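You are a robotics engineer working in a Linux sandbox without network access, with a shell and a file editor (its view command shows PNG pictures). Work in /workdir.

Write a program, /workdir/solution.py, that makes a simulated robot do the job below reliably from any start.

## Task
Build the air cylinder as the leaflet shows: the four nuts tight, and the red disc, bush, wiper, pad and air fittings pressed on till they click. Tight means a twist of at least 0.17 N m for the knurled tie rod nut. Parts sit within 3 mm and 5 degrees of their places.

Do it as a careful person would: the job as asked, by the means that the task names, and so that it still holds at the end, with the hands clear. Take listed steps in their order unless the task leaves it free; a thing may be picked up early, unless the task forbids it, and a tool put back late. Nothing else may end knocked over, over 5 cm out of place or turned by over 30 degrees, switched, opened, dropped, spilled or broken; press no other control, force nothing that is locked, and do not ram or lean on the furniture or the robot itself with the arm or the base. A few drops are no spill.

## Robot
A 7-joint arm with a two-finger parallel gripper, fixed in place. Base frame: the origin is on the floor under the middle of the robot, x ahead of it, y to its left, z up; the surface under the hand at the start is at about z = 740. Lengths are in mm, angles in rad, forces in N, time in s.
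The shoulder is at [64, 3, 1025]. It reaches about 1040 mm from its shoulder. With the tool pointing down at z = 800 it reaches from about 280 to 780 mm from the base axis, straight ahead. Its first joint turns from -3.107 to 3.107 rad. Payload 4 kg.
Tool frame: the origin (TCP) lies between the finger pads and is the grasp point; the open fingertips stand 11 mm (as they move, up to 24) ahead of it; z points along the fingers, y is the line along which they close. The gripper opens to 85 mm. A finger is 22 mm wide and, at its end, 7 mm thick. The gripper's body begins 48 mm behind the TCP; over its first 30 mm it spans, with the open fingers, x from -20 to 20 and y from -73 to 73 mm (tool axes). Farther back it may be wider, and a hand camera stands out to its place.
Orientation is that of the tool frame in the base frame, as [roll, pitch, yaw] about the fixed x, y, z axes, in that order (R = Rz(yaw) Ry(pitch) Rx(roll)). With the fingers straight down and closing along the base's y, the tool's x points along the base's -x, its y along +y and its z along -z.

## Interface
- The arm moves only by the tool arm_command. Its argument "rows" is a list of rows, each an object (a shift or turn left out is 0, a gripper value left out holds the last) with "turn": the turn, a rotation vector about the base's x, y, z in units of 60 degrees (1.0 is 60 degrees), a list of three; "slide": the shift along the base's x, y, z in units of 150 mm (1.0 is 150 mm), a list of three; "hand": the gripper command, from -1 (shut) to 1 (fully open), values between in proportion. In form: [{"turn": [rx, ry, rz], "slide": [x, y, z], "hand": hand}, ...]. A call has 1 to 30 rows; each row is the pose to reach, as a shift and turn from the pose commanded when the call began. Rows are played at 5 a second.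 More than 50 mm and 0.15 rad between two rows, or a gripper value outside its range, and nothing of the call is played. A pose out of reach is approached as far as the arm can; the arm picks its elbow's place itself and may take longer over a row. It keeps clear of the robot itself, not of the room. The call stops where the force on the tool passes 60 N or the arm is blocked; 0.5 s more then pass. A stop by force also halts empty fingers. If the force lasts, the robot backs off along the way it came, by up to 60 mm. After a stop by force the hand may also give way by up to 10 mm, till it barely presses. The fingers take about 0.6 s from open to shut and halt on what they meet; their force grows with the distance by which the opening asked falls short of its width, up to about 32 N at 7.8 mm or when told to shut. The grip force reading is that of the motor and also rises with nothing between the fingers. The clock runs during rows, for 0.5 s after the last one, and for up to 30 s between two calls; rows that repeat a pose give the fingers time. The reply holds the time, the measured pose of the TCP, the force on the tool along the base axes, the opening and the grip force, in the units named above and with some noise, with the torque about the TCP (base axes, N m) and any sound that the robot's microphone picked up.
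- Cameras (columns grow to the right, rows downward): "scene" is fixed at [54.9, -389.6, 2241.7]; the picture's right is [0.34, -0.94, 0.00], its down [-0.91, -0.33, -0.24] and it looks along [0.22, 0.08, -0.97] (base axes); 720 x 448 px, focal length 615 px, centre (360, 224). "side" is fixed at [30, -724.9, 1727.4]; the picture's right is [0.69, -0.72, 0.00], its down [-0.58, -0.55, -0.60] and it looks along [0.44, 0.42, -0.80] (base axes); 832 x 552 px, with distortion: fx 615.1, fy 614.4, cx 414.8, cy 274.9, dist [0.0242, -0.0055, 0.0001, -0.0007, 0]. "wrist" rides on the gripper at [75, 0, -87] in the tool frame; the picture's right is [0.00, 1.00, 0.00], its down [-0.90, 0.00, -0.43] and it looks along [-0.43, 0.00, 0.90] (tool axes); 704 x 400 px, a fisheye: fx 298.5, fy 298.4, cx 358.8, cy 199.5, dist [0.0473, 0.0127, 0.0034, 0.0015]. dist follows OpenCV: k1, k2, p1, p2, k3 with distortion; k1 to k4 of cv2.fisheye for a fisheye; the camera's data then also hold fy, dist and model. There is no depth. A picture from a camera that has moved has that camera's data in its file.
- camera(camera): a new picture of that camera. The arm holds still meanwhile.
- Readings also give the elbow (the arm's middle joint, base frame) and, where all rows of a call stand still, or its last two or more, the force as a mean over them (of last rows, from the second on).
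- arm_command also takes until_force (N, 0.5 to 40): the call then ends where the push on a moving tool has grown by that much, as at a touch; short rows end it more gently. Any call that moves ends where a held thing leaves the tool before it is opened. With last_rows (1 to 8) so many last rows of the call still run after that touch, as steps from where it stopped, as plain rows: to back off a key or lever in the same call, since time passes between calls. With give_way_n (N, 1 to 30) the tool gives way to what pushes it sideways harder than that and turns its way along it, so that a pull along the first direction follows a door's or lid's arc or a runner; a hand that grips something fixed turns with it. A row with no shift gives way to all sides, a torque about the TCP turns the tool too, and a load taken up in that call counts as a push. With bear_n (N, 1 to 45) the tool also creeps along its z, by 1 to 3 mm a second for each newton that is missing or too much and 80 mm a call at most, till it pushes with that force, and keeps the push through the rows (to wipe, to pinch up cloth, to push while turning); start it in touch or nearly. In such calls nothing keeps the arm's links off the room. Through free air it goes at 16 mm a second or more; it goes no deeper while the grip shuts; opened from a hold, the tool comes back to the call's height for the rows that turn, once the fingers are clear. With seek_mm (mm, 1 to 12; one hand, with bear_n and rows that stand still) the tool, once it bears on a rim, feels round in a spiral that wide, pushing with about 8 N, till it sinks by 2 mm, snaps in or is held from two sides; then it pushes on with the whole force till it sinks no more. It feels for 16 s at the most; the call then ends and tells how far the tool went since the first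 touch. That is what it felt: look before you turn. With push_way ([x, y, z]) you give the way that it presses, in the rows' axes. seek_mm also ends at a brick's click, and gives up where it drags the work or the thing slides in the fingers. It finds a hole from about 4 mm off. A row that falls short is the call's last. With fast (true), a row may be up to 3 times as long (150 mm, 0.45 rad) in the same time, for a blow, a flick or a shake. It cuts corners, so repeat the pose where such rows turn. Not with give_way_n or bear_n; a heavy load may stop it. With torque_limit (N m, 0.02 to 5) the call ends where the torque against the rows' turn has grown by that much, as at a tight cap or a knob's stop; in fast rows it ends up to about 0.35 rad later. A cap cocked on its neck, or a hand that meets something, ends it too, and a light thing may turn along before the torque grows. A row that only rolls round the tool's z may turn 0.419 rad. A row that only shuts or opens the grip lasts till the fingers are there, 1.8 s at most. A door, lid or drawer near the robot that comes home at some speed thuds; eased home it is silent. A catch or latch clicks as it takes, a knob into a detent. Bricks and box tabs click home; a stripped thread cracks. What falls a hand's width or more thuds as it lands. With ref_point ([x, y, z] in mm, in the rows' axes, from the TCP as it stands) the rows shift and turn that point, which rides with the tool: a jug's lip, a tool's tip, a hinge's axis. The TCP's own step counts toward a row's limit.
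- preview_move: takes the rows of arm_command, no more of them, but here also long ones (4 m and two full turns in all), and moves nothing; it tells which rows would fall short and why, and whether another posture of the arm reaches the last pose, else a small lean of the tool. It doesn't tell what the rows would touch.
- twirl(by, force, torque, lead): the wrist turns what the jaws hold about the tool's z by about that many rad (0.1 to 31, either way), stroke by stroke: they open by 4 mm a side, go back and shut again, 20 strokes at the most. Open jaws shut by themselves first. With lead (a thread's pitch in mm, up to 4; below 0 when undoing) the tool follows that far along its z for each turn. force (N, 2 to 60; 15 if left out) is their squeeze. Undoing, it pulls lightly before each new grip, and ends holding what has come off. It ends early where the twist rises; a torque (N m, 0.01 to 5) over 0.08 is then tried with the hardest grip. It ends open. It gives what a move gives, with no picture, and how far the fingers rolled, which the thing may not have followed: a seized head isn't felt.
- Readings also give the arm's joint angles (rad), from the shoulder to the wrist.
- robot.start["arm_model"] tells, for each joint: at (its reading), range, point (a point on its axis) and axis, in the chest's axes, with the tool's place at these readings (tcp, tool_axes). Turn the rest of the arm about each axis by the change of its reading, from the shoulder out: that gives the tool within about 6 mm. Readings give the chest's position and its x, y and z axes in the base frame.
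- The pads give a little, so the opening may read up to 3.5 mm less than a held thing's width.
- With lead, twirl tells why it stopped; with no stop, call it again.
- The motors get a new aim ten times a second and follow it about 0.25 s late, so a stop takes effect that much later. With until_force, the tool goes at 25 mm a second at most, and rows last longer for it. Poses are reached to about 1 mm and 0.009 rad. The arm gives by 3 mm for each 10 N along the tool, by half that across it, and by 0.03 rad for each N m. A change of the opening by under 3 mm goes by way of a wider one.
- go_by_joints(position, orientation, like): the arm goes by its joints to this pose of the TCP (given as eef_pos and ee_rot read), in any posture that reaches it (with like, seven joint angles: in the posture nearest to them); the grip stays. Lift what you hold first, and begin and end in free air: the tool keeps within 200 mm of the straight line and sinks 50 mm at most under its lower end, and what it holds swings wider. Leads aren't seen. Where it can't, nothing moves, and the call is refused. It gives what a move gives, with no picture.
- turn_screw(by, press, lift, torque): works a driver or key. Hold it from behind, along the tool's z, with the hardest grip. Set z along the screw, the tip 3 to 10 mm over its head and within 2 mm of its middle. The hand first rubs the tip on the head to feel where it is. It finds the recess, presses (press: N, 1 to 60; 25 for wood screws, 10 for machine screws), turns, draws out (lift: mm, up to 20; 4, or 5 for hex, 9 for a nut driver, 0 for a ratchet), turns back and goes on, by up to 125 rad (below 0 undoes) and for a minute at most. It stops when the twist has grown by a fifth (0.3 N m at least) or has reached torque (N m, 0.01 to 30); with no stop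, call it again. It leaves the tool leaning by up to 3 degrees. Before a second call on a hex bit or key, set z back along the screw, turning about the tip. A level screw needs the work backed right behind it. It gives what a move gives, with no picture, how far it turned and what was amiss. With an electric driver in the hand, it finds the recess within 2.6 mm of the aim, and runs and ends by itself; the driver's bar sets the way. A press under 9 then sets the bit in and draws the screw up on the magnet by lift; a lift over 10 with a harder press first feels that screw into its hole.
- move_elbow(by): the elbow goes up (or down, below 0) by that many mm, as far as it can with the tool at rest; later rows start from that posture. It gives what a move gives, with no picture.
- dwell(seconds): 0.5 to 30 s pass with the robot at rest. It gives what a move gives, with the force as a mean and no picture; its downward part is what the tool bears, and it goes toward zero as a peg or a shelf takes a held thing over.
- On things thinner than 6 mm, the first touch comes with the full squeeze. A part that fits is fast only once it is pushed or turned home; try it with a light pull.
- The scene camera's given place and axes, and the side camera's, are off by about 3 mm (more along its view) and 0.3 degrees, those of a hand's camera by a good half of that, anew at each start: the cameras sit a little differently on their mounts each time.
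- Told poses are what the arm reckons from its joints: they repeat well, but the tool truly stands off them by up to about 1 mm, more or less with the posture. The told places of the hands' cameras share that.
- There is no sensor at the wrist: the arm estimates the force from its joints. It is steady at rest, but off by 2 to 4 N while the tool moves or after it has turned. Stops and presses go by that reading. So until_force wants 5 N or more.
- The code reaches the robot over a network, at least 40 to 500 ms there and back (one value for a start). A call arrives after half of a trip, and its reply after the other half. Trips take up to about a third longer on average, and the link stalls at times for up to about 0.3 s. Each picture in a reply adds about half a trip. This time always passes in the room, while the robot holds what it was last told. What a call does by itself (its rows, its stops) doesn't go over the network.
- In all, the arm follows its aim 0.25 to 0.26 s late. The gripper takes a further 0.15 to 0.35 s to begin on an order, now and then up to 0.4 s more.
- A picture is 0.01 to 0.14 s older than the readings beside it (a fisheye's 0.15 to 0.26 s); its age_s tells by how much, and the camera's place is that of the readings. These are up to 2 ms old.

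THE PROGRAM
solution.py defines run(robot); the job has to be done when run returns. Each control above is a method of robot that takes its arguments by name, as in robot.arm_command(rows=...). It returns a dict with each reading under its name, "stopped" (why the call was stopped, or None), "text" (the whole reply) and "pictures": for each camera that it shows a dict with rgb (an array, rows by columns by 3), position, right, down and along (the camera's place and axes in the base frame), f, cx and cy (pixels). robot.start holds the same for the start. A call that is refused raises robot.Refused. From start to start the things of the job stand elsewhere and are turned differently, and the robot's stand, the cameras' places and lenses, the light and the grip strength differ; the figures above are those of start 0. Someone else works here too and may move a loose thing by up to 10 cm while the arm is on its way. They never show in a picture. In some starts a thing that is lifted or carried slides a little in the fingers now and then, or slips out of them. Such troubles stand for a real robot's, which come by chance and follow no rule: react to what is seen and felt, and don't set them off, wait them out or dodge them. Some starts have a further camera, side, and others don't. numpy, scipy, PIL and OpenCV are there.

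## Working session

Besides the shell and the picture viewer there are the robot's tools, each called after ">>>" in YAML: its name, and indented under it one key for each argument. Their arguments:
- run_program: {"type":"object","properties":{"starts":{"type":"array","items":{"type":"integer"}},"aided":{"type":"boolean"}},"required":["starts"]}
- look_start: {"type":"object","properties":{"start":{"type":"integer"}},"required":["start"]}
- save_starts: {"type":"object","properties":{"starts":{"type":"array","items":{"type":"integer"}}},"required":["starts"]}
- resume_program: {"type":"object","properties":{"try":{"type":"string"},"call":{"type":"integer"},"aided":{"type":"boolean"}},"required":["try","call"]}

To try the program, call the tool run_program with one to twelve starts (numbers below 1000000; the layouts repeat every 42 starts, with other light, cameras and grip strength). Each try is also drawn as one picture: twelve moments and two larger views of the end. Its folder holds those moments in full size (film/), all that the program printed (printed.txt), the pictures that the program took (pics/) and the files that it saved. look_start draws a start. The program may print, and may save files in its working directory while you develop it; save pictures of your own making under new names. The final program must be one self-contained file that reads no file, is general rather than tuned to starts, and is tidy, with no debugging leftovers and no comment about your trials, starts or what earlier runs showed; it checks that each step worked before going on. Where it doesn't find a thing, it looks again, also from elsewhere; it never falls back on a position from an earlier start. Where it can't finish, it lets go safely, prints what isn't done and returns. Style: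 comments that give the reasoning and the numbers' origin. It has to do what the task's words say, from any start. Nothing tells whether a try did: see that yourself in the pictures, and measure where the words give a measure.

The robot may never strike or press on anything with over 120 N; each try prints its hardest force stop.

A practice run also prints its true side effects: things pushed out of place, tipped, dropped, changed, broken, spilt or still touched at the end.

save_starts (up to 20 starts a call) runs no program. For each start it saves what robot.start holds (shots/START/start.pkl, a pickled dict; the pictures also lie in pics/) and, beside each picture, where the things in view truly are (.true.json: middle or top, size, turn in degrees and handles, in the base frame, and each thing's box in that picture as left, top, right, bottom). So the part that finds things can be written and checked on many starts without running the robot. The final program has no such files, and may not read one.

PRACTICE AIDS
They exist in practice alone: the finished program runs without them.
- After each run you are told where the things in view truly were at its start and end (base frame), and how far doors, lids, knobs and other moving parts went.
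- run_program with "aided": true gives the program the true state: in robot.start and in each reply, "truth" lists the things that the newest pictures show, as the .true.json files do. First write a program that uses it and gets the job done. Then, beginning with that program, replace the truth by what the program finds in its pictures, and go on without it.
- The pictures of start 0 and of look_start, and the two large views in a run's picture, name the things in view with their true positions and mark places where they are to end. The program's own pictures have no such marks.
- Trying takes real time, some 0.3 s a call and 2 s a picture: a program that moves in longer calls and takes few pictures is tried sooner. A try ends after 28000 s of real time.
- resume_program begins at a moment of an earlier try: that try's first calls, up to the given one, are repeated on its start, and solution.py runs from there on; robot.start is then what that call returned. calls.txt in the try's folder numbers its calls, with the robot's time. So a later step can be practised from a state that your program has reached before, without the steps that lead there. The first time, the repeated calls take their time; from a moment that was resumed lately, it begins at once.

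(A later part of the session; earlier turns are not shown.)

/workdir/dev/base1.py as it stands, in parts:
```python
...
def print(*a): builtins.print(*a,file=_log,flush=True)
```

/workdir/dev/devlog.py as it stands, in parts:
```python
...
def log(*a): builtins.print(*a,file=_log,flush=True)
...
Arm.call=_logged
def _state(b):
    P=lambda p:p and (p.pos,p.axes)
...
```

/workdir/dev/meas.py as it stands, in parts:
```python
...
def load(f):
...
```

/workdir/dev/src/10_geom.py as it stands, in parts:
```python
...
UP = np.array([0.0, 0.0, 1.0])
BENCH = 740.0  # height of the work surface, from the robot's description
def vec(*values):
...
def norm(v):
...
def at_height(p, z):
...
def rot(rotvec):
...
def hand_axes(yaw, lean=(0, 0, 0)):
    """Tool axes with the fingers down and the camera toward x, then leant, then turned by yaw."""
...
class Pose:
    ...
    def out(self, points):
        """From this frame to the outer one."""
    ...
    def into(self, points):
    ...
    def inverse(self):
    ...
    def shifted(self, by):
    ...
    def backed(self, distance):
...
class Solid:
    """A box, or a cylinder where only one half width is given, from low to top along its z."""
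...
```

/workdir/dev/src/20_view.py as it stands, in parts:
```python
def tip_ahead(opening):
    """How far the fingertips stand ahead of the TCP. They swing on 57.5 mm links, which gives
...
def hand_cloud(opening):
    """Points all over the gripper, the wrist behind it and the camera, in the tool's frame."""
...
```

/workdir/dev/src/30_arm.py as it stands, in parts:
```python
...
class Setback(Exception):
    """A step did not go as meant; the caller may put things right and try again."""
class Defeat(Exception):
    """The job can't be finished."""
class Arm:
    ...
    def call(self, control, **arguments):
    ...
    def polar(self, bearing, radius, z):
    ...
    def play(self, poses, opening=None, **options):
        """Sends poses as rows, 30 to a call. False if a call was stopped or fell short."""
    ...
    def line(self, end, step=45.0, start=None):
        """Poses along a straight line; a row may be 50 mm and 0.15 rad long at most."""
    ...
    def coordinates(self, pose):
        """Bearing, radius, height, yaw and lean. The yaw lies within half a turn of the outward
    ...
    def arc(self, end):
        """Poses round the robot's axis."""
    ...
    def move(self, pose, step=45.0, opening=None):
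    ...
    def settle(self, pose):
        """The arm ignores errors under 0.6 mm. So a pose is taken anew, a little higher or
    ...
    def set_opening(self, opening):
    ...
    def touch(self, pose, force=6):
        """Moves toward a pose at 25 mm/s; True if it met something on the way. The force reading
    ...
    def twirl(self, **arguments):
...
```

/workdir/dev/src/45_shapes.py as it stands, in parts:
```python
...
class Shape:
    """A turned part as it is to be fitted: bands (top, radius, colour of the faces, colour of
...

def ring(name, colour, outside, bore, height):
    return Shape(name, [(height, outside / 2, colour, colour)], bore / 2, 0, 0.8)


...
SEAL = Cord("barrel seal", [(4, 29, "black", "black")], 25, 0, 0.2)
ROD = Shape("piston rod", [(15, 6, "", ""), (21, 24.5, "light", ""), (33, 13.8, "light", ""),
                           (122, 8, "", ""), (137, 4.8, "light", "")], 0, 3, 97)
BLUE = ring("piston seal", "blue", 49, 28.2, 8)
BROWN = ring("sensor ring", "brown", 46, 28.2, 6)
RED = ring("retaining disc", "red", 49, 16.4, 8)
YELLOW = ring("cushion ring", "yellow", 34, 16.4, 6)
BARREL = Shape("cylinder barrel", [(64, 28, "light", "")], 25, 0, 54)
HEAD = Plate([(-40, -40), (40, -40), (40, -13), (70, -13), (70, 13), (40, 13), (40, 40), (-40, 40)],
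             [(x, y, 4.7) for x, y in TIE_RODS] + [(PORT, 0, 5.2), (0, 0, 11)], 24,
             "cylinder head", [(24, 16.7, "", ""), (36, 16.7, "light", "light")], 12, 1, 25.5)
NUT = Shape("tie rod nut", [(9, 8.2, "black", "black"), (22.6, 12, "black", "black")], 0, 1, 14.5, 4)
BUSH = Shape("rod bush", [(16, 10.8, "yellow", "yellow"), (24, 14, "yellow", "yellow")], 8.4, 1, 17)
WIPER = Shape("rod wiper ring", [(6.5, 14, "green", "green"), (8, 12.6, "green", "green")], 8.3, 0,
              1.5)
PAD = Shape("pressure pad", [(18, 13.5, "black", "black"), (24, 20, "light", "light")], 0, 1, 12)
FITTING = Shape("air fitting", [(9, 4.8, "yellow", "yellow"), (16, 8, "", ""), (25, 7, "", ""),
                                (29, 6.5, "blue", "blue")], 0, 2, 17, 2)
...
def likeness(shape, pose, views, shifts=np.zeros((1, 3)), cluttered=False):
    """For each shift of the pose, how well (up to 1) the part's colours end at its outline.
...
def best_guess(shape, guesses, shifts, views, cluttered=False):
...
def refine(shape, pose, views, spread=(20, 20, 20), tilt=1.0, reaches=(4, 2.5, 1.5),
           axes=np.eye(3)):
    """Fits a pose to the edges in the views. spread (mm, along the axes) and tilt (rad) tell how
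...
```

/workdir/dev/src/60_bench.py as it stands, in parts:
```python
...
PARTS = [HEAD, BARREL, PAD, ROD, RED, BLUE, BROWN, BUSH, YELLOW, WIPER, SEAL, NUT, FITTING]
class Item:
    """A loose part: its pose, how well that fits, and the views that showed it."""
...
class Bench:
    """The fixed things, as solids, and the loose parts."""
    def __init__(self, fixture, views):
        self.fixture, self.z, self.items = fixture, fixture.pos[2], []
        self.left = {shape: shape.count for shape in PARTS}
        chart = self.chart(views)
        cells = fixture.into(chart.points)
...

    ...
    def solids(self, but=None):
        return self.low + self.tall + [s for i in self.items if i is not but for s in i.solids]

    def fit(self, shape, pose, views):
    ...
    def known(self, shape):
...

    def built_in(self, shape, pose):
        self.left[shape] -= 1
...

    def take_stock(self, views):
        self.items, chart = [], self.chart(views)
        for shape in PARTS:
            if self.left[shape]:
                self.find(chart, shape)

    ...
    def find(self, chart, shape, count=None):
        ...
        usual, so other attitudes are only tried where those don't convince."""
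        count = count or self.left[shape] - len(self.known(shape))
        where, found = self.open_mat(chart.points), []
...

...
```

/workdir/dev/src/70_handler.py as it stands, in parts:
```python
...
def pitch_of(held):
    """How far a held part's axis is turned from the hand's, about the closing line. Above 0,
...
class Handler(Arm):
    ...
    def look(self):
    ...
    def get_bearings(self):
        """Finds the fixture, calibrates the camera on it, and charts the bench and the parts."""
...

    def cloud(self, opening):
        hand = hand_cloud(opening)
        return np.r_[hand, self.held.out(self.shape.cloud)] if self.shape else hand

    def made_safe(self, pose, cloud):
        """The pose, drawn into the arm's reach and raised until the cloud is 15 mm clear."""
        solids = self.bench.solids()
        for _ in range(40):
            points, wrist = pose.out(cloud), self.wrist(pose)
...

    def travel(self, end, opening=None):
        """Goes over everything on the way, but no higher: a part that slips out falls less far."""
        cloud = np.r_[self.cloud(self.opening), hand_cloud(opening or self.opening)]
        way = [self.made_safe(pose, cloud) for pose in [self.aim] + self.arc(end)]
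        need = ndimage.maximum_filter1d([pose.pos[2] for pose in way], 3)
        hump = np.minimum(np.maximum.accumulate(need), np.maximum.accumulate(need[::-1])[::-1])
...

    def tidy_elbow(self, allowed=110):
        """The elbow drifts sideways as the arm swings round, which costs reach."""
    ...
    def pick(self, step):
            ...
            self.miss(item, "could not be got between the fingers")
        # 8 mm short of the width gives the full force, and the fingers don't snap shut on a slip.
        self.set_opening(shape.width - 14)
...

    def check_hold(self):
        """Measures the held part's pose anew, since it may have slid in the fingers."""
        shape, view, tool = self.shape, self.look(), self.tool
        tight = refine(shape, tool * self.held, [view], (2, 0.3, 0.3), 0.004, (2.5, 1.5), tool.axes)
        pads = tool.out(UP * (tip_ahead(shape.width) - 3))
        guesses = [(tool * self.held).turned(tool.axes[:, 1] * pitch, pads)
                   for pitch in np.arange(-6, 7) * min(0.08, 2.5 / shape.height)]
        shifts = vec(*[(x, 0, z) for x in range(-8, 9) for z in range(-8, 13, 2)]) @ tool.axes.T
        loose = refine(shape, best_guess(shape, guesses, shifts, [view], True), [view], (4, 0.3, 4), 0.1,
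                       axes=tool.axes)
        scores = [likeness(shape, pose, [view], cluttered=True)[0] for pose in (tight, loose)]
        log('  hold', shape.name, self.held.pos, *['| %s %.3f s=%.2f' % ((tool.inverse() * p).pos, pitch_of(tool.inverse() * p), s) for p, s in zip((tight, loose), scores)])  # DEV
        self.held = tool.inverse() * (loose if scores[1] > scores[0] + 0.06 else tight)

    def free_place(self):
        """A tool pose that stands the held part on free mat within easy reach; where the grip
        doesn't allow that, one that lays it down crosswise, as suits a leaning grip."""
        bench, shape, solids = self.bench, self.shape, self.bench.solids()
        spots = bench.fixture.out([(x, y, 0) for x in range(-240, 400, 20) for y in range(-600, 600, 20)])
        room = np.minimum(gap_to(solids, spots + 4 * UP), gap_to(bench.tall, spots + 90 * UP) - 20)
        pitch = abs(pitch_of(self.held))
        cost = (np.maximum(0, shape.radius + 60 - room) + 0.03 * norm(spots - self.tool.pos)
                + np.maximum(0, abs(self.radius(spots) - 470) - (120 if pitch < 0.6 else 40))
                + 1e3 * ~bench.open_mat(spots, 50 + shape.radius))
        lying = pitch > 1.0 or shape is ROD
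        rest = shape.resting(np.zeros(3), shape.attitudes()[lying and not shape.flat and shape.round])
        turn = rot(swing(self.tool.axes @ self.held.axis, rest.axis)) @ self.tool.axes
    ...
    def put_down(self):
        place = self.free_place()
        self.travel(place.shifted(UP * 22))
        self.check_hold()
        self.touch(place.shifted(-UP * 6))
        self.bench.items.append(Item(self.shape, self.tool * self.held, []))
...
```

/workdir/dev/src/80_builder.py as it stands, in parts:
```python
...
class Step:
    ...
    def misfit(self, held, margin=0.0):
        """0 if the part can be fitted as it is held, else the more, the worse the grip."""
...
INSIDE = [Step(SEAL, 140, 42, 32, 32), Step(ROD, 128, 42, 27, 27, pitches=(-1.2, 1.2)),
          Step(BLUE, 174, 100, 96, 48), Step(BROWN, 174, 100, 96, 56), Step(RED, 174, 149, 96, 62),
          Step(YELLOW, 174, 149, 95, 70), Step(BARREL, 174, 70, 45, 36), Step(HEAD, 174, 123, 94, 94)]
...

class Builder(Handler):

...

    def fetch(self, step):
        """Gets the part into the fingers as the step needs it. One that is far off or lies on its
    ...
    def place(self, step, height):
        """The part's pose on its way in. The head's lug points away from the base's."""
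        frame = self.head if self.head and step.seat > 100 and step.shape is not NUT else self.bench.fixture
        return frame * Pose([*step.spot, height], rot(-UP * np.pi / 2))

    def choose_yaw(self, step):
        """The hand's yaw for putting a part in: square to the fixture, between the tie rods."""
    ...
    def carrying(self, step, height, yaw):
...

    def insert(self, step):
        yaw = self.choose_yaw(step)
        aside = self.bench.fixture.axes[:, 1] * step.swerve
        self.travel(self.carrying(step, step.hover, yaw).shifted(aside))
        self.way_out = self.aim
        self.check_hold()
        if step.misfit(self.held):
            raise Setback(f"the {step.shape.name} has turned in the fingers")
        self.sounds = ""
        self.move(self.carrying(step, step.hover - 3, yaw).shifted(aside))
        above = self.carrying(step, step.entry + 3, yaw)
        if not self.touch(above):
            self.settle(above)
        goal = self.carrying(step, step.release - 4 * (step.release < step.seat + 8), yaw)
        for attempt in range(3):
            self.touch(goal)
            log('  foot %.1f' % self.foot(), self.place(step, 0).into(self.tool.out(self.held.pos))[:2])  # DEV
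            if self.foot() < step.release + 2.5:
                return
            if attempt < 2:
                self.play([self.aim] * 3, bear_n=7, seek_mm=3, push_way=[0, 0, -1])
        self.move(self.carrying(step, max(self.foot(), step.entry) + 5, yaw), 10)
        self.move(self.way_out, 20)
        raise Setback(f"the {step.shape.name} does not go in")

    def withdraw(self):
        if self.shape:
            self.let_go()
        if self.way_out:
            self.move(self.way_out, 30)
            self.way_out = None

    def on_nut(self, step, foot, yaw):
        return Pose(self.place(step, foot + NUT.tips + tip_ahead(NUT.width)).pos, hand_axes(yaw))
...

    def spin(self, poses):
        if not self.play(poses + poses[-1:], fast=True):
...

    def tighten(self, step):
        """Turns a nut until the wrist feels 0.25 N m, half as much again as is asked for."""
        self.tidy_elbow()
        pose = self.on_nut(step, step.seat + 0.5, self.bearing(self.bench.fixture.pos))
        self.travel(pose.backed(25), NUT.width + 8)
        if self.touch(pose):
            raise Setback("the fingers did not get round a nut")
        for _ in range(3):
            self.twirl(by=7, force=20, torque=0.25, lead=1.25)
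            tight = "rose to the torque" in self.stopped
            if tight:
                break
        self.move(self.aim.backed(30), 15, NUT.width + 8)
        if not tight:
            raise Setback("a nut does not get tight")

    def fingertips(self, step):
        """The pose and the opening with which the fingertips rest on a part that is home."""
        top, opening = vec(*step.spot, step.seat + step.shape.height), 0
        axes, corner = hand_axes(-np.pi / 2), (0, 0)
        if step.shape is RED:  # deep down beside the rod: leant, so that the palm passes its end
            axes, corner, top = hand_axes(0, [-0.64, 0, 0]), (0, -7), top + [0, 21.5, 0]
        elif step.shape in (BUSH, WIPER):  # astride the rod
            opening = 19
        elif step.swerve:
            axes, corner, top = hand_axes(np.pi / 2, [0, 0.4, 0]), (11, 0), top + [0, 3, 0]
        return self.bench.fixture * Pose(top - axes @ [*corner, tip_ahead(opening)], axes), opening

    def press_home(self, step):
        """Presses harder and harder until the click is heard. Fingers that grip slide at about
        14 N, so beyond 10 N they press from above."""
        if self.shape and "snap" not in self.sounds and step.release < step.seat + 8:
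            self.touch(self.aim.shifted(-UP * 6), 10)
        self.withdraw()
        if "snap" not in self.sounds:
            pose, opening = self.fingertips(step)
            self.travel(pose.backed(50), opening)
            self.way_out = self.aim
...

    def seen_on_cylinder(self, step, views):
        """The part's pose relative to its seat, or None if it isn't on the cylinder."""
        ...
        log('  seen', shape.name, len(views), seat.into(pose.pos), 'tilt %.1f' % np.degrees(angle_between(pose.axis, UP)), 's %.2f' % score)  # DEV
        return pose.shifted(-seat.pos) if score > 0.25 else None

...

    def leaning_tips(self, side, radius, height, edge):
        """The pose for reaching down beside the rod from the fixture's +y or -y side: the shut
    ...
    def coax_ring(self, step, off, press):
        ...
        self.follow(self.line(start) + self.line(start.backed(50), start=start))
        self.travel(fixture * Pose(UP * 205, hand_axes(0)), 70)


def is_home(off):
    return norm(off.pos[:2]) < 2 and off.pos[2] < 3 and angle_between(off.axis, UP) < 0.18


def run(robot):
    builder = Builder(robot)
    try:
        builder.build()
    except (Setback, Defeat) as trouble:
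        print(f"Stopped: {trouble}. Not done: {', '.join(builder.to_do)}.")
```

```bash
cd /workdir/dev; python - <<'EOF'
import re
def sub(f,a,b):
    s=open(f).read(); assert s.count(a)==1,(f,a,s.count(a)); open(f,'w').write(s.replace(a,b))
def between(f,a,b,new):
    s=open(f).read(); i=s.index(a); j=s.index(b,i) if b else len(s); open(f,'w').write(s[:i]+new+s[j:])
open('ed.py','w').write('''def sub(f,a,b):
    f='/workdir/dev/'+f; s=open(f).read(); assert s.count(a)==1,(f,a,s.count(a)); open(f,'w').write(s.replace(a,b))
def between(f,a,b,new):
    f='/workdir/dev/'+f; s=open(f).read(); i=s.index(a); j=s.index(b,i) if b else len(s); open(f,'w').write(s[:i]+new+s[j:])
G,V,A,S,C,F,B,H,U=['src/'+n+'.py' for n in '10_geom 20_view 30_arm 45_shapes 50_chart 55_fixture 60_bench 70_handler 80_builder'.split()]
''')
from ed import *
sub(S,'''def ring(name, colour, outside, bore, height):
    return Shape(name, [(height, outside / 2, colour, colour)], bore / 2, 0, 0.8)
''','''def ring(name, colour, outside, bore, height, chamfer=1):
    bands = [(height - chamfer, outside / 2), (height, outside / 2 - chamfer)]
    return Shape(name, [(*band, colour, colour) for band in bands], bore / 2, 0, 0.8)
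''')
sub(S,'49, 28.2, 8)','49, 29.4, 8)'); sub(S,'46, 28.2, 6)','46, 29.4, 6)'); sub(S,'49, 16.4, 8)','49, 17.6, 8, 2)'); sub(S,'34, 16.4, 6)','34, 17.6, 6)')
sub(S,'"yellow")], 8.4, 1, 17)','"yellow")], 9, 1, 17)')
between(S,'WIPER = ','PAD = ','WIPER = ring("rod wiper ring", "green", 27.4, 17.8, 8, 1.5)\n')
# bench
sub(B,'''        self.fixture, self.z, self.items = fixture, fixture.pos[2], []
        self.left = {shape: shape.count for shape in PARTS}
''','''        self.fixture, self.z, self.items, self.built = fixture, fixture.pos[2], [], {}
''')
sub(B,'''        return self.low + self.tall + [s for i in self.items if i is not but for s in i.solids]
''','''        parts = [item for item in self.items + list(self.built.values()) if item is not but]
        return self.low + self.tall + [solid for item in parts for solid in item.solids]
''')
between(B,'    def built_in','    def take_stock','''    def missing(self, shape):
        return shape.count - sum(i.shape is shape for i in self.items + list(self.built.values()))

''')
sub(B,'if self.left[shape]:','if self.missing(shape):')
sub(B,'self.left[shape] - len(self.known(shape))','self.missing(shape)')
# handler
between(H,'    def cloud(','    def made_safe','''    def cloud(self, opening):
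        """Points of the hand and its load, which is taken as slid down to the fingertips."""
        if not self.shape:
            return hand_cloud(opening)
        slide = np.clip(self.shape.height - self.shape.tips - 12, 0, 15)
        return np.r_[hand_cloud(opening), self.held.out(self.shape.cloud - UP * slide)]

''')
sub(H,'''        way = [self.made_safe(pose, cloud) for pose in [self.aim] + self.arc(end)]
''','''        way, low = [self.aim] + self.arc(end), min(self.aim.pos[2], end.pos[2])
        if self.shape:
            way[1:-1] = [Pose(at_height(pose.pos, low), pose.axes) for pose in way[1:-1]]
        way = [self.made_safe(pose, cloud) for pose in way]
''')
sub(H,"# 8 mm short of the width gives the full force, and the fingers don't snap shut on a slip.","# Well short of the width gives the full force, and the fingers don't snap shut on a slip.")
between(H,'    def check_hold','    def free_place','''    def check_hold(self):
        """Measures the held part's pose anew. It may be where it was gripped, have slid down, or
        have turned as well. The freer a fit, the better it scores by chance, so it must win by
        more. The rod's long outline leaves little to chance."""
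        shape, view, tool = self.shape, self.look(), self.tool
        pose, pads = tool * self.held, tool.out(UP * (tip_ahead(shape.width) - 3))
        drops = -np.outer(np.arange(-6, shape.height - shape.tips), UP)
        turned = [pose.turned(tool.axes[:, 1] * pitch, pads)
                  for pitch in np.arange(-6, 7) * min(0.08, 2.5 / shape.height)]
        anywhere = np.concatenate([drops[::2] + x * tool.axes[:, 0] for x in range(-8, 9)])
        fits = []
        for guesses, shifts, spread, tilt, lead in (([pose], drops[6:7], (1, 0.3, 0.3), 0.004, 0),
                                                    ([pose], drops[8:], (0.3, 0.3, 2), 0.004, 0.12),
                                                    (turned, anywhere, (4, 0.3, 4), 0.1, 0.3)):
            guess = best_guess(shape, guesses, shifts, [view], True)
            fit = refine(shape, guess, [view], spread, tilt, (2.5, 1.5), tool.axes)
            score = likeness(shape, fit, [view], cluttered=True)[0]
            fits.append((score - lead * (0.25 if shape is ROD else 1), tool.inverse() * fit))
        log('  hold', shape.name, *['| %s %.2f s=%.2f' % ((p.pos - self.held.pos).round(1), pitch_of(p) - pitch_of(self.held), s) for s, p in fits], 'NOTE' * int(np.argmax([s for s, _ in fits])))  # DEV
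        score, held = max(fits, key=lambda fit: fit[0])
        if score < 0.25:
            self.put_down()
            raise Setback(f"the {shape.name} hangs askew in the fingers")
        self.held = held

''')
sub(H,'''        self.travel(place.shifted(UP * 22))
        self.check_hold()
''','''        self.travel(place.shifted(UP * 35))
''')
between(U,'class Builder','    def fetch','''CLICKING = (RED, BUSH, WIPER, PAD, FITTING)


class Builder(Handler):
    """`way_out` is the pose to which the hand goes back from its work on the cylinder."""

    def __init__(self, robot):
        super().__init__(robot)
        self.way_out = None
        self.jobs = [(action, step) for action, steps in (
            (self.fit, INSIDE + NUTS), (self.tighten, NUTS), (self.fit, OUTSIDE)) for step in steps]

    def build(self):
        while self.jobs:
            self.insist(*self.jobs[0])
            self.jobs.pop(0)

    def insist(self, action, step):
        """Tries an action until it works, putting right what each setback leaves."""
        for attempt in range(10):
            try:
                if attempt:
                    self.recover(step)
                return action(step)
            except Setback as setback:
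                log('SETBACK', setback)  # DEV
                reason = str(setback)
        raise Defeat(reason)

    def recover(self, step):
        """Finds out whether the part is still held. If it fell over its place, it may be on."""
        self.set_opening(self.opening_asked)
        if self.shape and self.opening < self.shape.width - 6:
            self.lost_at = self.tool.out(self.held.pos)
            self.withdraw()
            if norm(self.place(step, 0).into(self.lost_at)[:2]) < 30 and self.inspect(step, 0.45):
                self.lost_at = None
                self.note_built(step)

    def note_built(self, step):
        self.bench.built[step] = Item(step.shape, self.place(step, step.seat), [])

    def fit(self, step):
        """Puts a part in and sees to it that it is home. The click tells that, or the height at
        which it was felt to stop; what has slid or been screwed down is looked at."""
        shape = step.shape
        if step not in self.bench.built:
            self.fetch(step)
            self.insert(step)
            self.note_built(step)
            if shape is NUT:
                self.run_down(step, step.release)
            if shape in (SEAL, ROD, HEAD):
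                return self.withdraw()
        for attempt in range(8):
            self.withdraw()
            if shape in CLICKING and self.sounds.rfind("snap") > self.sounds.rfind("pop"):
                return
            off = self.inspect(step, 0.25)
            if off is None and not shape.bore:  # what is threaded on the rod can't have got away
                self.lost_at = self.bench.built.pop(step).middle
                raise Setback(f"the {shape.name} has fallen off")
            if shape not in CLICKING and (off is None or is_home(off)):
                return
            if shape in (BLUE, BROWN):
                self.coax_ring(step, off, attempt % 2 == 1)
            elif shape is NUT:
                self.reach_nut(step, step.seat + off.pos[2])
                self.run_down(step, step.seat + off.pos[2])
            else:
                self.press_home(step, (-1) ** attempt)
        raise Setback(f"the {shape.name} does not go home")

''')
between(U,'        frame = self.head if','    def choose_yaw','''        return self.bench.fixture * Pose([*step.spot, height], rot(-UP * np.pi / 2))

''')
between(U,'    def insert(','    def withdraw','''    def insert(self, step):
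        """Lowers the held part into its place. Where it meets a rim, the hand feels round."""
        yaw = self.choose_yaw(step)
        aside = self.bench.fixture.axes[:, 1] * step.swerve
        self.way_out, self.sounds = None, ""
        self.travel(self.carrying(step, step.hover, yaw).shifted(aside))
        self.check_hold()
        if step.misfit(self.held):
            raise Setback(f"the {step.shape.name} has turned in the fingers")
        self.way_out = self.aim
        self.move(self.carrying(step, step.hover - 3, yaw).shifted(aside))
        above = self.carrying(step, step.entry + 3, yaw)
        if not self.touch(above):
            self.settle(above)
        goal = self.carrying(step, step.release - 4 * (step.release < step.seat + 8), yaw)
        for width in (0, 3, 5):
            if width:
                self.play([self.aim] * 3, bear_n=7, seek_mm=width, push_way=[0, 0, -1])
                goal = Pose(at_height(self.aim.pos, goal.pos[2]), goal.axes)
            if "snap" not in self.sounds:
                self.touch(goal)
            log('  foot %.1f' % self.foot(), self.place(step, 0).into(self.tool.out(self.held.pos))[:2])  # DEV
            if self.opening < step.shape.width - 6:
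                raise Setback(f"the {step.shape.name} slipped out of the fingers")
            if "snap" in self.sounds or self.foot() < step.release + 2.5:
                return
        self.move(self.carrying(step, max(self.foot(), step.entry) + 5, yaw), 10)
        self.move(self.way_out, 20)
        self.way_out = None
        self.put_down()  # a new grip may be truer
        raise Setback(f"the {step.shape.name} does not go in")

''')
between(U,'    def on_nut','    def spin','''    def reach_nut(self, step, foot):
        self.tidy_elbow()
        pos = self.place(step, foot + NUT.tips + tip_ahead(NUT.width)).pos
        pose = Pose(pos, hand_axes(self.bearing(pos) + 2.6))
        self.travel(pose.backed(25), NUT.width + 8)
        self.way_out = self.aim
        if self.touch(pose):
            self.withdraw()
            raise Setback("the fingers did not get round a nut")

    def run_down(self, step, foot):
        """Spins a nut down until it just meets the head. Tightened alone, it would tilt the head.
        The strokes use nearly all of the last joint's range; the thread's pitch is 1.25 mm."""
        pos, yaw = self.aim.pos, self.coordinates(self.aim)[3]
        first, last = self.bearing(pos) + vec(2.85, -2.85)
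        sink = 1.25 / (2 * np.pi)
        left = (min(foot, step.release) - step.seat) / sink
        self.shape = self.held = self.way_out = None
        while left > 0.3:
            self.set_opening(NUT.width - 10)
            if self.opening < NUT.width - 4:
                self.set_opening(NUT.width + 7)
                break
            turn = np.clip(yaw - last, 0, left)
            self.spin([Pose(pos - UP * sink * a, hand_axes(yaw - a))
                       for a in np.linspace(0, turn, int(turn / 0.42) + 2)[1:]])
            pos, yaw, left = pos - UP * sink * turn, yaw - turn, left - turn
            self.set_opening(NUT.width + 7)
            if left > 0.3:
                back = min(first - yaw, left)
                self.spin([Pose(pos, hand_axes(yaw + a))
                           for a in np.linspace(0, back, int(back / 0.42) + 2)[1:]])
                yaw += back
        self.way_out = self.aim.backed(25)

''')
between(U,'    def tighten','    def seen_on_cylinder','''    def tighten(self, step):
        """Turns a nut until the wrist feels 0.21 N m, a quarter more than is asked for."""
        self.reach_nut(step, step.seat)
        self.twirl(by=7, force=60, torque=0.21, lead=1.25)
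        tight = "rose to the torque" in self.stopped
        self.way_out = self.aim.backed(30)
        self.withdraw()
        if not tight:
            raise Setback("a nut does not get tight")

    def fingertips(self, step, side):
        """The pose and the opening with which the fingertips rest on a part that is home."""
        shape = step.shape
        top, opening = vec(*step.spot, step.seat + shape.height), 0
        axes, corner = hand_axes(-np.pi / 2), (0, 0)
        if shape in (RED, YELLOW):
            return self.leaning_tips(side, 21.5, top[2], -1), 0
        if shape.bore:  # astride the rod
            opening = max(19, 2 * shape.bore - 2)
        elif step.swerve:
            axes, corner, top = hand_axes(np.pi / 2, [0, 0.4, 0]), (11, 0), top + [0, 3, 0]
        return self.bench.fixture * Pose(top - axes @ [*corner, tip_ahead(opening)], axes), opening

    def press_home(self, step, side):
        """Presses on a part from above, harder and harder if a click is to come."""
        pose, opening = self.fingertips(step, side)
        self.travel(pose.backed(50), opening)
        self.way_out, self.sounds = self.aim, ""
        self.touch(pose.shifted(UP * 4))
        for force in (10, 16, 24, 34) if step.shape in CLICKING else (8,):
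            self.touch(pose.shifted(-UP * (4 + 0.4 * force)), force)
            log('  pressed', force, (self.tool.pos - pose.pos))  # DEV
            if "snap" in self.sounds:
                break
        self.move(self.aim.shifted(UP * 8))

''')
between(U,'        return pose.shifted(-seat.pos) if score','    def leaning_tips','''        return pose.shifted(-seat.pos) if score > least else None

    def inspect(self, step, least):
        """Looks for the part on the cylinder; unless it is plainly home, from two sides."""
        views = [self.look()]
        off = self.seen_on_cylinder(step, views, least)
        if off is None or not is_home(off):
            yaw = self.coordinates(self.aim)[3]
            yaw -= np.pi / 2 * np.sign(yaw - self.bearing(self.aim.pos))
            self.travel(Pose(self.place(step, 215).pos, hand_axes(yaw)), 70)
            off = self.seen_on_cylinder(step, views + [self.look()], least)
        return off

''')
sub(U,'def seen_on_cylinder(self, step, views):','def seen_on_cylinder(self, step, views, least):')
sub(U,'''        self.travel(fixture * Pose(UP * 205, hand_axes(0)), 70)
''','''        self.travel(fixture * Pose(UP * 205, hand_axes(0)), 70)

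    def stand_back(self):
        """Puts down whatever is still held, and takes the hand well clear."""
        if self.shape:
            self.put_down()
        self.withdraw()
        bearing = self.bearing(self.tool.pos)
        self.travel(Pose(self.polar(bearing, 400, BENCH + 340), hand_axes(bearing)), 85)
''')
between(U,'def run(robot)',None,'''def run(robot):
    builder = Builder(robot)
    try:
        builder.get_bearings()
        builder.build()
    except (Setback, Defeat) as trouble:
        print(f"Stopped: {trouble}.")
    for action, step in builder.jobs:
        print(f"Not done: {action.__name__} the {step.shape.name}.")
    try:
        if builder.bench:
            builder.stand_back()
    except (Setback, Defeat) as trouble:
        print(f"The hand could not be taken clear: {trouble}.")
''')
between('devlog.py','def _state',None,'''STEPS=INSIDE+NUTS+OUTSIDE
def _state(b):
    P=lambda p:p and (p.pos,p.axes)
    S=lambda s:(P(s.pose),s.half)
    return dict(mount=b.mount,fixture=P(b.bench.fixture),leaflet=P(b.bench.leaflet),mat=b.bench.mat,low=[S(s) for s in b.bench.low],tall=[S(s) for s in b.bench.tall],items=[(i.shape.name,P(i.pose)) for i in b.bench.items],opening=b.opening_asked,to_do=[0]*len(b.jobs))
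def _restore(b,d):
    if isinstance(d,str): d=pickle.load(open(d,'rb'))
    P=lambda p:p and Pose(*p)
    S=lambda s:Solid(P(s[0]),s[1][:-1],-s[1][-1],s[1][-1]); N={s.name:s for s in PARTS}
    b.mount,b.opening_asked=d['mount'],d['opening']; e=b.bench=Bench.__new__(Bench)
    e.fixture,e.leaflet,e.mat=P(d['fixture']),P(d['leaflet']),d['mat']; e.z=e.fixture.pos[2]; e.low=[S(s) for s in d['low']]; e.tall=[S(s) for s in d['tall'][:6]]
    e.items=[Item(N[k],P(p),[]) for k,p in d['items']]; e.built={}
    while len(b.jobs)>len(d['to_do']): b.note_built(b.jobs.pop(0)[1])
_insist=Builder.insist; _T0=_time.time()
def _ins(self,action,step):
    CUR[0]=step; n=21-len(self.jobs); pickle.dump(_state(self),open('state%02d.pkl'%n,'wb')); log('JOB',n,action.__name__,step.shape.name,'after call',NCALL[0],'real %.0f'%(_time.time()-_T0))
    return _insist(self,action,step)
Builder.insist=_ins
''')
EOF
cat > x2.py <<'EOF'
def run(robot):
    B=Builder(robot); _restore(B,'/workdir/runs/024_start22/state12.pkl')
    for rnd in range(2):
        for s in NUTS:
            try: B.tighten(s)
            except Setback as e: log('SETBACK',e)
    B.jobs=B.jobs[4:]; B.build(); B.stand_back()
EOF
./mk x2.py; cat det.py | head -30; (python det.py > /tmp/det.log 2>&1 &)
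```

```text
exec(open('/workdir/dev/off.py').read())
M6=vec(0.6,0.5,-1.2,-0.0023,0.0017,0.001)
def check(b,T,n):
    out=[]
    for it in b.items:
        c=it.middle+(it.pose.axes[:,0]*15 if it.shape is HEAD else 0)
        t=min([t for t in T if NAMES.get(t['name']) is it.shape],key=lambda t:norm(t['centre']-c)); e=c-t['centre']; tl=np.degrees(angle_between(it.pose.axis,UP))
        if (norm(e)>6 or abs(tl-t['tilt'])>6 or it.score<0.5) and not (it.shape is FITTING and norm(e)>30 and it.score>.6): out.append('%s e=%s tilt %.0f/%d s=%.2f'%(it.shape.name,e.round(1),tl,t['tilt'],it.score))
    print(n,len(b.items),'; '.join(out))
for n in [int(a) for a in sys.argv[2:]] or SURVEYS:
    V,T=survey(n); t0=time.time(); m=np.r_[M6,np.mean([v.offset for v in V],0)]
    for v in V: v.remount(m)
    s,F=Chart(V,Pose([400,0,740]),(450,800)).best(fixture_pattern,130,16,np.arange(-1.2,1.21,0.1))
    F=Pose(F.pos,rot(UP*round(heading(F.axes[:,0])/np.pi*4)*np.pi/4))
    b=Bench(F,V); c=b.chart(V); t1=time.time()
    log=print if sys.argv[1]=='v' else (lambda *a: print(n,*a) if a[1] in sys.argv[1].split(',') else None)
    for s in PARTS: b.find(c,s,s.count)
    check(b,T,'%d (%.0f+%.0fs)'%(n,t1-t0,time.time()-t1))
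```

>>> resume_program:
  try: "runs/024_start22"
  call: 407
  aided: true

```text
start 22: the program ran to its end; ended at 1438 s after 114 calls; force stops 0; side effects: none; picture: runs/025_start22/film.png
truly, at the start (base frame, mm): barrel seal middle [594.0, 104.0, 746.0], turned -91.0 degrees; piston rod middle [371.0, -54.0, 808.0], turned 90.0 degrees; piston seal middle [665.0, 145.0, 744.0], turned -87.0 degrees; sensor ring middle [570.0, 305.0, 751.0], turned -90.0 degrees; cushion ring middle [397.0, 163.0, 743.0], turned -103.0 degrees; cylinder barrel middle [552.0, -211.0, 772.0], turned -19.0 degrees; cylinder head middle [622.0, -397.0, 758.0], turned 171.0 degrees; retaining disc middle [470.0, 130.0, 752.0], turned -93.0 degrees; knurled tie rod nut middle [675.0, -3.0, 751.0], turned 165.0 degrees; knurled tie rod nut middle [315.0, -329.0, 751.0], turned -80.0 degrees; knurled tie rod nut middle [347.0, 122.0, 751.0], turned 80.0 degrees; knurled tie rod nut middle [415.0, -150.0, 751.0], turned 90.0 degrees; rod bush middle [667.0, -104.0, 752.0], turned 139.0 degrees; rod wiper ring middle [403.0, 281.0, 744.0], turned -113.0 degrees; pressure pad middle [335.0, 190.0, 752.0], turned 178.0 degrees; air fitting middle [317.0, -239.0, 755.0], turned -15.0 degrees
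truly, at the end (base frame, mm): barrel seal middle [510.0, -50.0, 774.0], turned -154.0 degrees; piston rod middle [510.0, -50.0, 836.0], turned 137.0 degrees; piston seal middle [510.0, -50.0, 792.0], turned -44.0 degrees; sensor ring middle [510.0, -49.0, 799.0], turned -45.0 degrees; cushion ring middle [511.0, -50.0, 813.0], turned -105.0 degrees; cylinder barrel middle [510.0, -50.0, 808.0], turned -20.0 degrees; cylinder head middle [511.0, -64.0, 852.0], turned -90.0 degrees; retaining disc middle [510.0, -50.0, 806.0], turned -92.0 degrees; knurled tie rod nut middle [480.0, -80.0, 869.0], turned -160.0 degrees; knurled tie rod nut middle [480.0, -20.0, 869.0], turned -81.0 degrees; knurled tie rod nut middle [540.0, -80.0, 869.0], turned 74.0 degrees; knurled tie rod nut middle [540.0, -20.0, 869.0], turned 65.0 degrees; rod bush middle [511.0, -49.0, 866.0], turned 94.0 degrees; rod wiper ring middle [511.0, -49.0, 882.0], turned -112.0 degrees; pressure pad middle [510.0, -50.0, 903.0], turned 178.0 degrees; air fitting middle [510.0, -107.0, 863.0], turned -15.0 degrees
```

```bash
cd /workdir/dev; ./lk 025; cat /tmp/det.log | tail -3; (python det.py x > /tmp/det.log 2>&1 &)
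```

```text
 #5 twirl by=7 force=60 torqu=0.21 lead=1.25 [539.8, -19.7, 895.3] y0.32 l0.00 0.00 o 36.8 0.1 el -2 t 1015.1 TIGHT ['fingers rolled: 3.019', 'strokes: 3']
 #9 twirl by=7 force=60 torqu=0.21 lead=1.25 [480.2, -79.8, 896.4] y0.75 l0.00 0.01 o 36.8 0.0 el -15 t 1055.8 TIGHT ['fingers rolled: 3.107', 'strokes: 5']
 #13 twirl by=7 force=60 torqu=0.21 lead=1.25 [540.5, -79.8, 895.8] y-0.08 l0.01 -0.00 o 36.8 0.1 el 14 t 1084.9 TIGHT ['fingers rolled: 3.176', 'strokes: 3']
 #17 twirl by=7 force=60 torqu=0.21 lead=1.25 [480.6, -19.6, 895.6] y0.43 l-0.00 -0.01 o 36.8 0.1 el -2 t 1113.9 TIGHT ['fingers rolled: 3.002', 'strokes: 3']
 #21 twirl by=7 force=60 torqu=0.21 lead=1.25 [540.2, -19.7, 896.3] y-1.29 l-0.00 -0.00 o 35.5 0.0 el 51 t 1169.8 ['fingers rolled: 6.999', 'strokes: 6']
SETBACK a nut does not get tight
 #26 twirl by=7 force=60 torqu=0.21 lead=1.25 [480.5, -80.1, 896.4] y-0.52 l0.00 -0.00 o 36.0 0.0 el 27 t 1217.7 TIGHT ['fingers rolled: 5.917', 'strokes: 4']
 #30 twirl by=7 force=60 torqu=0.21 lead=1.25 [539.6, -79.5, 895.8] y-0.09 l-0.00 0.01 o 36.8 0.0 el 16 t 1259.5 TIGHT ['fingers rolled: 5.585', 'strokes: 4']
 #34 twirl by=7 force=60 torqu=0.21 lead=1.25 [480.1, -19.5, 896.4] y2.47 l0.00 0.00 o 35.5 0.0 el -68 t 1282.3 TIGHT ['fingers rolled: 0.035', 'strokes: 2']
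JOB 16 fit rod bush after call 35 real 1390
 hold rod bush | [-0.3 0.3 0.3] 0.00 s=0.64 | [-0.5 0.4 0.8] 0.00 s=0.50 | [-1.3 0.4 1.9] 0.01 s=0.34 
 #51 9 until=6 [510.5, -49.4, 894.5] y1.57 l0.00 -0.00 o 28.0 21.3 el -42 t 1312.8 FORCE ['heard: snap']
 foot 113.5 [0.16 0.6 ]
JOB 17 fit rod wiper ring after call 53 real 1427
 hold rod wiper ring | [-0.1 0.3 0.1] 0.00 s=0.67 | [-0.1 0.3 0.1] 0.00 s=0.56 | [-2.6 0.3 3.6] -0.07 s=0.47 
 #66 5 until=6 [510.7, -49.3, 902.5] y1.57 l0.00 0.00 o 27.5 21.8 el -54 t 1341.7 FORCE ['heard: snap']
 foot 138.0 [-0.09 0.81]
JOB 18 fit pressure pad after call 68 real 1458
 hold pressure pad | [-0. -0.1 0.2] 0.00 s=0.80 | [-0.3 0.1 0.8] 0.00 s=0.68 | [-1.5 0. 2.1] -0.02 s=0.43 
 #80 5 until=6 [510.3, -49.4, 926.1] y1.57 l-0.00 0.00 o 40.0 21.9 el -65 t 1368.4 FORCE ['heard: snap']
 foot 150.7 [-0.4 0.09]
JOB 19 fit air fitting after call 82 real 1485
 hold air fitting | [-0.3 0. 0. ] -0.00 s=0.67 | [ 0. -0. 4.] 0.00 s=0.04 | [-3.9 0.1 6.1] 0.05 s=0.44 
 #94 4 until=6 [510.5, -107.2, 890.5] y1.57 l-0.00 0.00 o 14.1 21.2 el -59 t 1394.2 FORCE ['heard: snap']
 foot 109.2 [0.03 0.29]
JOB 20 fit air fitting after call 96 real 1513
 hold air fitting | [-0.7 0.2 0.1] -0.00 s=0.77 | [0.7 0.2 1.3] -0.00 s=0.00 | [-2.2 0.2 2.6] 0.00 s=0.53 
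 foot 31.3 [0.32 0.9 ]
 #111 3 bear_=7 seek_=3 [509.9, 9.3, 807.1] y1.57 l0.00 0.36 o 13.6 21.9 el -33 t 1429.7 SANK ['went: [-0.2, -0.4, -7.6]', 'heard: snap']
 foot 23.4 [ 0.8 -0.05]
    log=print if sys.argv[1]=='v' else (lambda *a: print(n,*a) if a[1] in sys.argv[1].split(',') else None)
                 ~~~~~~~~^^^
IndexError: list index out of range
```

```bash
cd /workdir/dev; cat > x3.py <<'EOF'
def run(robot):
    B=Builder(robot); _restore(B,'/workdir/runs/024_start22/state12.pkl')
    def T(tag):
        r=B.call('camera',camera='wrist'); r2=robot.camera(camera='scene')
        log('NOTE',tag,sorted({(tuple(t['centre'][:2]),t['yaw']) for t in r['truth']+r2['truth'] if 'nut' in t['name']}))
    T('start')
    for s,tq in zip(NUTS,(0.09,0.15,0.21,0.25)):
        B.reach_nut(s,s.seat); B.twirl(by=7,force=60,torque=tq,lead=1.25); T(tq)
        B.way_out=B.aim.backed(30); B.withdraw(); B.reach_nut(s,s.seat)
        for k in range(2):
            B.set_opening(0); B.play(B.line(B.aim.turned(-UP*0.8,B.aim.pos))); B.set_opening(32); T('own')
        B.withdraw()
    B.stand_back(); T('end')
EOF
./mk x3.py; python - <<'EOF'
import pickle,glob
p=pickle.load(open(sorted(glob.glob('/workdir/runs/024_start22/p0*.pkl'))[-1],'rb')); print([(t['centre'],t['yaw']) for t in p['truth'] if 'nut' in t['name']])
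EOF
```

```text
[([480.0, -80.0, 869.0], -127.0), ([480.0, -20.0, 869.0], -76.0), ([540.0, -80.0, 869.0], 78.0), ([540.0, -20.0, 869.0], 46.0)]
```

>>> resume_program:
  try: "runs/024_start22"
  call: 407
  aided: true

```text
start 22: the program ran to its end; ended at 1220 s after 84 calls; force stops 0; side effects: none; picture: runs/026_start22/film.png
truly, at the start (base frame, mm): barrel seal middle [594.0, 104.0, 746.0], turned -91.0 degrees; piston rod middle [371.0, -54.0, 808.0], turned 90.0 degrees; piston seal middle [665.0, 145.0, 744.0], turned -87.0 degrees; sensor ring middle [570.0, 305.0, 751.0], turned -90.0 degrees; cushion ring middle [397.0, 163.0, 743.0], turned -103.0 degrees; cylinder barrel middle [552.0, -211.0, 772.0], turned -19.0 degrees; cylinder head middle [622.0, -397.0, 758.0], turned 171.0 degrees; retaining disc middle [470.0, 130.0, 752.0], turned -93.0 degrees; knurled tie rod nut middle [675.0, -3.0, 751.0], turned 165.0 degrees; knurled tie rod nut middle [315.0, -329.0, 751.0], turned -80.0 degrees; knurled tie rod nut middle [347.0, 122.0, 751.0], turned 80.0 degrees; knurled tie rod nut middle [415.0, -150.0, 751.0], turned 90.0 degrees; rod bush middle [667.0, -104.0, 752.0], turned 139.0 degrees; rod wiper ring middle [403.0, 281.0, 744.0], turned -113.0 degrees; pressure pad middle [335.0, 190.0, 752.0], turned 178.0 degrees; air fitting middle [317.0, -239.0, 755.0], turned -15.0 degrees
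truly, at the end (base frame, mm): barrel seal middle [510.0, -50.0, 774.0], turned -154.0 degrees; piston rod middle [510.0, -50.0, 835.0], turned 137.0 degrees; cushion ring middle [510.0, -50.0, 813.0], turned -105.0 degrees; cylinder barrel middle [510.0, -50.0, 808.0], turned -20.0 degrees; cylinder head middle [510.0, -64.0, 852.0], turned -90.0 degrees; knurled tie rod nut middle [480.0, -80.0, 869.0], turned -147.0 degrees; knurled tie rod nut middle [480.0, -20.0, 869.0], turned -80.0 degrees; knurled tie rod nut middle [540.0, -80.0, 869.0], turned 75.0 degrees; knurled tie rod nut middle [540.0, -20.0, 869.0], turned 64.0 degrees; rod bush middle [667.0, -104.0, 752.0], turned 139.0 degrees; rod wiper ring middle [403.0, 281.0, 744.0], turned -113.0 degrees; pressure pad middle [335.0, 190.0, 752.0], turned 178.0 degrees; air fitting middle [317.0, -239.0, 755.0], turned -15.0 degrees; air fitting middle [505.0, -430.0, 755.0], turned 148.0 degrees; air cylinder leaflet middle [824.0, -96.0, 873.0], turned -88.0 degrees
```

```bash
cd /workdir/dev; ./lk 026 | sed 's/\.0//g'; cat /tmp/det.log | tail -13
```

```text
NOTE start [((480, -80), -8), ((480, -20), 89), ((540, -80), -128), ((540, -20), -122)]
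 #6 twirl by=7 force=60 torqu=09 lead=1.25 [539.5, -20.3, 895.5] y0.84 l-00 -00 o 37.1 0.1 el -19 t 1017.1 TIGHT ['fingers rolled: 2.723', 'strokes: 3']
NOTE 09 [((480, -80), -8), ((480, -20), 89), ((540, -80), -128), ((540, -20), 81)]
NOTE own [((480, -80), -8), ((480, -20), 89), ((540, -80), -128), ((540, -20), 65)]
NOTE own [((480, -80), -8), ((480, -20), 89), ((540, -80), -128), ((540, -20), 64)]
 #22 twirl by=7 force=60 torqu=0.15 lead=1.25 [480, -80, 895.6] y1.17 l00 00 o 36.8 0.1 el -30 t 1067 TIGHT ['fingers rolled: 2.129', 'strokes: 3']
NOTE 0.15 [((480, -80), -128), ((480, -20), 89), ((540, -80), -128), ((540, -20), 64)]
NOTE own [((480, -80), -143), ((480, -20), 89), ((540, -80), -128), ((540, -20), 64)]
NOTE own [((480, -80), -147), ((480, -20), 89), ((540, -80), -128), ((540, -20), 64)]
 #38 twirl by=7 force=60 torqu=0.21 lead=1.25 [539.9, -79.6, 896.6] y0.50 l-00 -00 o 36.8 0 el -1 t 1117.6 TIGHT ['fingers rolled: 2.583', 'strokes: 3']
NOTE 0.21 [((480, -80), -147), ((480, -20), 89), ((540, -80), 76), ((540, -20), 64)]
NOTE own [((480, -80), -147), ((480, -20), 89), ((540, -80), 75), ((540, -20), 64)]
NOTE own [((480, -80), -147), ((480, -20), 89), ((540, -80), 75), ((540, -20), 64)]
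 #54 twirl by=7 force=60 torqu=0.25 lead=1.25 [479.9, -19.4, 895.5] y-1.30 l01 -01 o 37.1 0 el 45 t 1181.2 ['fingers rolled: 6.999', 'strokes: 3']
NOTE 0.25 [((480, -80), -147), ((480, -20), -80), ((540, -80), 75), ((540, -20), 64)]
NOTE own [((480, -80), -147), ((480, -20), -80), ((540, -80), 75), ((540, -20), 64)]
NOTE own [((480, -80), -147), ((480, -20), -80), ((540, -80), 75), ((540, -20), 64)]
NOTE end [((480, -80), -147), ((480, -20), -80), ((540, -80), 75), ((540, -20), 64)]
0 (4+12s) 17 retaining disc e=[ 1.1 -0.3 -0.1] tilt 6/0 s=0.83
2 (4+9s) 17 
3 (4+14s) 17 rod bush e=[-0.5 -0.1 -0. ] tilt 0/0 s=0.50; cushion ring e=[ -55.2 -360.4   -7. ] tilt 0/26 s=0.35
4 (3+9s) 17 piston rod e=[ 0.6 -2.9  0.8] tilt 99/99 s=0.49
5 (4+11s) 17 rod bush e=[ 1.8 -1.5  0. ] tilt 0/0 s=0.49
7 (4+10s) 17 cushion ring e=[ 3.2 -1.4 -0.5] tilt 18/0 s=0.67
10 (4+10s) 17 cushion ring e=[-117.6 -354.2   -7. ] tilt 0/28 s=0.36
11 (3+10s) 17 piston rod e=[-2.1  0.7  0.8] tilt 99/99 s=0.49; tie rod nut e=[0.  3.2 1. ] tilt 90/0 s=0.56
13 (3+10s) 17 
14 (3+8s) 17 
23 (4+13s) 17 
31 (3+12s) 17 
```

```bash
cd /workdir/dev; cat > x3.py <<'EOF'
def run(robot):
    B=Builder(robot); _restore(B,'/workdir/runs/024_start22/state12.pkl')
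    def T(tag):
        r=B.call('camera',camera='wrist')
        log('NOTE',tag,[y for c,y in sorted({(tuple(t['centre'][:2]),t['yaw']) for t in r['truth'] if 'nut' in t['name']})],[(t['centre'],t['tilt'],t['foot_top_z']) for t in r['truth'] if 'head' in t['name']])
    T('start')
    for s in [NUTS[k] for k in (1,0,3,2)]:
        B.reach_nut(s,s.seat); B.twirl(by=7,force=60,torque=0.05,lead=1.25); T(.05)
        B.way_out=B.aim.backed(30); B.withdraw(); B.reach_nut(s,s.seat)
        for k in range(2):
            B.set_opening(0); B.play(B.line(B.aim.turned(-UP*0.8,B.aim.pos))); B.set_opening(32); T('own')
        B.withdraw()
    for s in [NUTS[k] for k in (1,0,3,2)]:
        B.reach_nut(s,s.seat)
        for a in (0.8,4):
            B.set_opening(0); B.play([B.aim.turned(-UP*x,B.aim.pos) for x in np.arange(.13,a,.13)]); B.set_opening(32); T('own2')
        B.withdraw()
EOF
./mk x3.py
```

```text
(no output)
```

>>> resume_program:
  try: "runs/024_start22"
  call: 407
  aided: true

```text
start 22: the program crashed; ended at 1210 s after 79 calls; force stops 0; side effects: none; picture: runs/027_start22/film.png
truly, at the start (base frame, mm): barrel seal middle [594.0, 104.0, 746.0], turned -91.0 degrees; piston rod middle [371.0, -54.0, 808.0], turned 90.0 degrees; piston seal middle [665.0, 145.0, 744.0], turned -87.0 degrees; sensor ring middle [570.0, 305.0, 751.0], turned -90.0 degrees; cushion ring middle [397.0, 163.0, 743.0], turned -103.0 degrees; cylinder barrel middle [552.0, -211.0, 772.0], turned -19.0 degrees; cylinder head middle [622.0, -397.0, 758.0], turned 171.0 degrees; retaining disc middle [470.0, 130.0, 752.0], turned -93.0 degrees; knurled tie rod nut middle [675.0, -3.0, 751.0], turned 165.0 degrees; knurled tie rod nut middle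 [315.0, -329.0, 751.0], turned -80.0 degrees; knurled tie rod nut middle [347.0, 122.0, 751.0], turned 80.0 degrees; knurled tie rod nut middle [415.0, -150.0, 751.0], turned 90.0 degrees; rod bush middle [667.0, -104.0, 752.0], turned 139.0 degrees; rod wiper ring middle [403.0, 281.0, 744.0], turned -113.0 degrees; pressure pad middle [335.0, 190.0, 752.0], turned 178.0 degrees; air fitting middle [317.0, -239.0, 755.0], turned -15.0 degrees
truly, at the end (base frame, mm): barrel seal middle [510.0, -50.0, 774.0], turned -154.0 degrees; piston rod middle [510.0, -50.0, 835.0], turned 137.0 degrees; cylinder barrel middle [510.0, -50.0, 808.0], turned -20.0 degrees; cylinder head middle [511.0, -65.0, 852.0], turned -90.0 degrees; knurled tie rod nut middle [480.0, -80.0, 869.0], turned 171.0 degrees; knurled tie rod nut middle [480.0, -20.0, 869.0], turned -83.0 degrees; knurled tie rod nut middle [540.0, -80.0, 869.0], turned 88.0 degrees; knurled tie rod nut middle [540.0, -20.0, 869.0], turned 133.0 degrees; rod bush middle [667.0, -104.0, 752.0], turned 139.0 degrees; rod wiper ring middle [403.0, 281.0, 744.0], turned -113.0 degrees; pressure pad middle [335.0, 190.0, 752.0], turned 178.0 degrees; air fitting middle [317.0, -239.0, 755.0], turned -15.0 degrees; air fitting middle [505.0, -430.0, 755.0], turned 148.0 degrees; air cylinder leaflet middle [824.0, -96.0, 873.0], turned -88.0 degrees
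Traceback (most recent call last):
  File "solution.py", line 1813, in run
    B.reach_nut(s,s.seat)
    ~~~~~~~~~~~^^^^^^^^^^
  File "solution.py", line 1586, in reach_nut
    self.tidy_elbow()
    ~~~~~~~~~~~~~~~^^
  File "solution.py", line 1199, in tidy_elbow
    self.travel(pose)
    ~~~~~~~~~~~^^^^^^
  File "solution.py", line 1191, in travel
    self.follow(poses[1:] or poses, opening)
    ~~~~~~~~~~~^^^^^^^^^^^^^^^^^^^^^^^^^^^^^
  File "solution.py", line 398, in follow
    raise Setback(f"the arm did not get through ({self.stopped or 'out of reach'})")
<run_path>.Setback: the arm did not get through (out of reach)
```

```bash
cd /workdir/dev; ./lk 027 | sed 's/\.0\b//g'
```

```text
NOTE start [-8, 89, -128, -122] [([511, -64, 852], 0, [834, 870])]
 #6 twirl by=7 force=60 torqu=0.05 lead=1.25 [479.3, -80.4, 896] y0.72 l-0.00 0.00 o 37.1 0.1 el -12 t 1016.1 TIGHT ['fingers rolled: 2.147', 'strokes: 3']
NOTE 0.05 [-165, 89, -128, -122] [([510, -64, 852], 0, [834, 870])]
NOTE own [172, 89, -128, -122] [([511, -65, 852], 0, [834, 870])]
NOTE own [171, 89, -128, -122] [([511, -65, 852], 0, [834, 870])]
 #22 twirl by=7 force=60 torqu=0.05 lead=1.25 [540.2, -20.1, 896.7] y2.35 l0.00 -0.00 o 37.1 0.2 el -65 t 1059.5 TIGHT ['fingers rolled: 0.052', 'strokes: 2']
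NOTE 0.05 [171, 89, -128, -135] [([511, -65, 852], 0, [834, 870])]
NOTE own [171, 89, -128, 179] [([511, -65, 852], 0, [834, 870])]
NOTE own [171, 89, -128, 133] [([511, -65, 852], 0, [834, 870])]
 #38 twirl by=7 force=60 torqu=0.05 lead=1.25 [480.1, -19.9, 896.1] y0.99 l-0.00 0.00 o 37.1 0 el -19 t 1106.6 TIGHT ['fingers rolled: 2.583', 'strokes: 3']
NOTE 0.05 [171, -60, -128, 133] [([511, -65, 852], 0, [834, 870])]
NOTE own [171, -82, -128, 133] [([511, -65, 852], 0, [834, 870])]
NOTE own [171, -83, -128, 133] [([511, -65, 852], 0, [834, 870])]
 #54 twirl by=7 force=60 torqu=0.05 lead=1.25 [540.1, -79.2, 896.4] y1.44 l0.00 0.00 o 37.1 0.1 el -31 t 1156.1 TIGHT ['fingers rolled: 1.868', 'strokes: 3']
NOTE 0.05 [171, -83, 114, 133] [([511, -65, 852], 0, [834, 870])]
NOTE own [171, -83, 91, 133] [([511, -65, 852], 0, [834, 870])]
NOTE own [171, -83, 88, 133] [([511, -65, 852], 0, [834, 870])]
NOTE own2 [171, -83, 88, 133] [([511, -65, 852], 0, [834, 870])]
NOTE own2 [171, -83, 88, 133] [([511, -65, 852], 0, [834, 870])]
```

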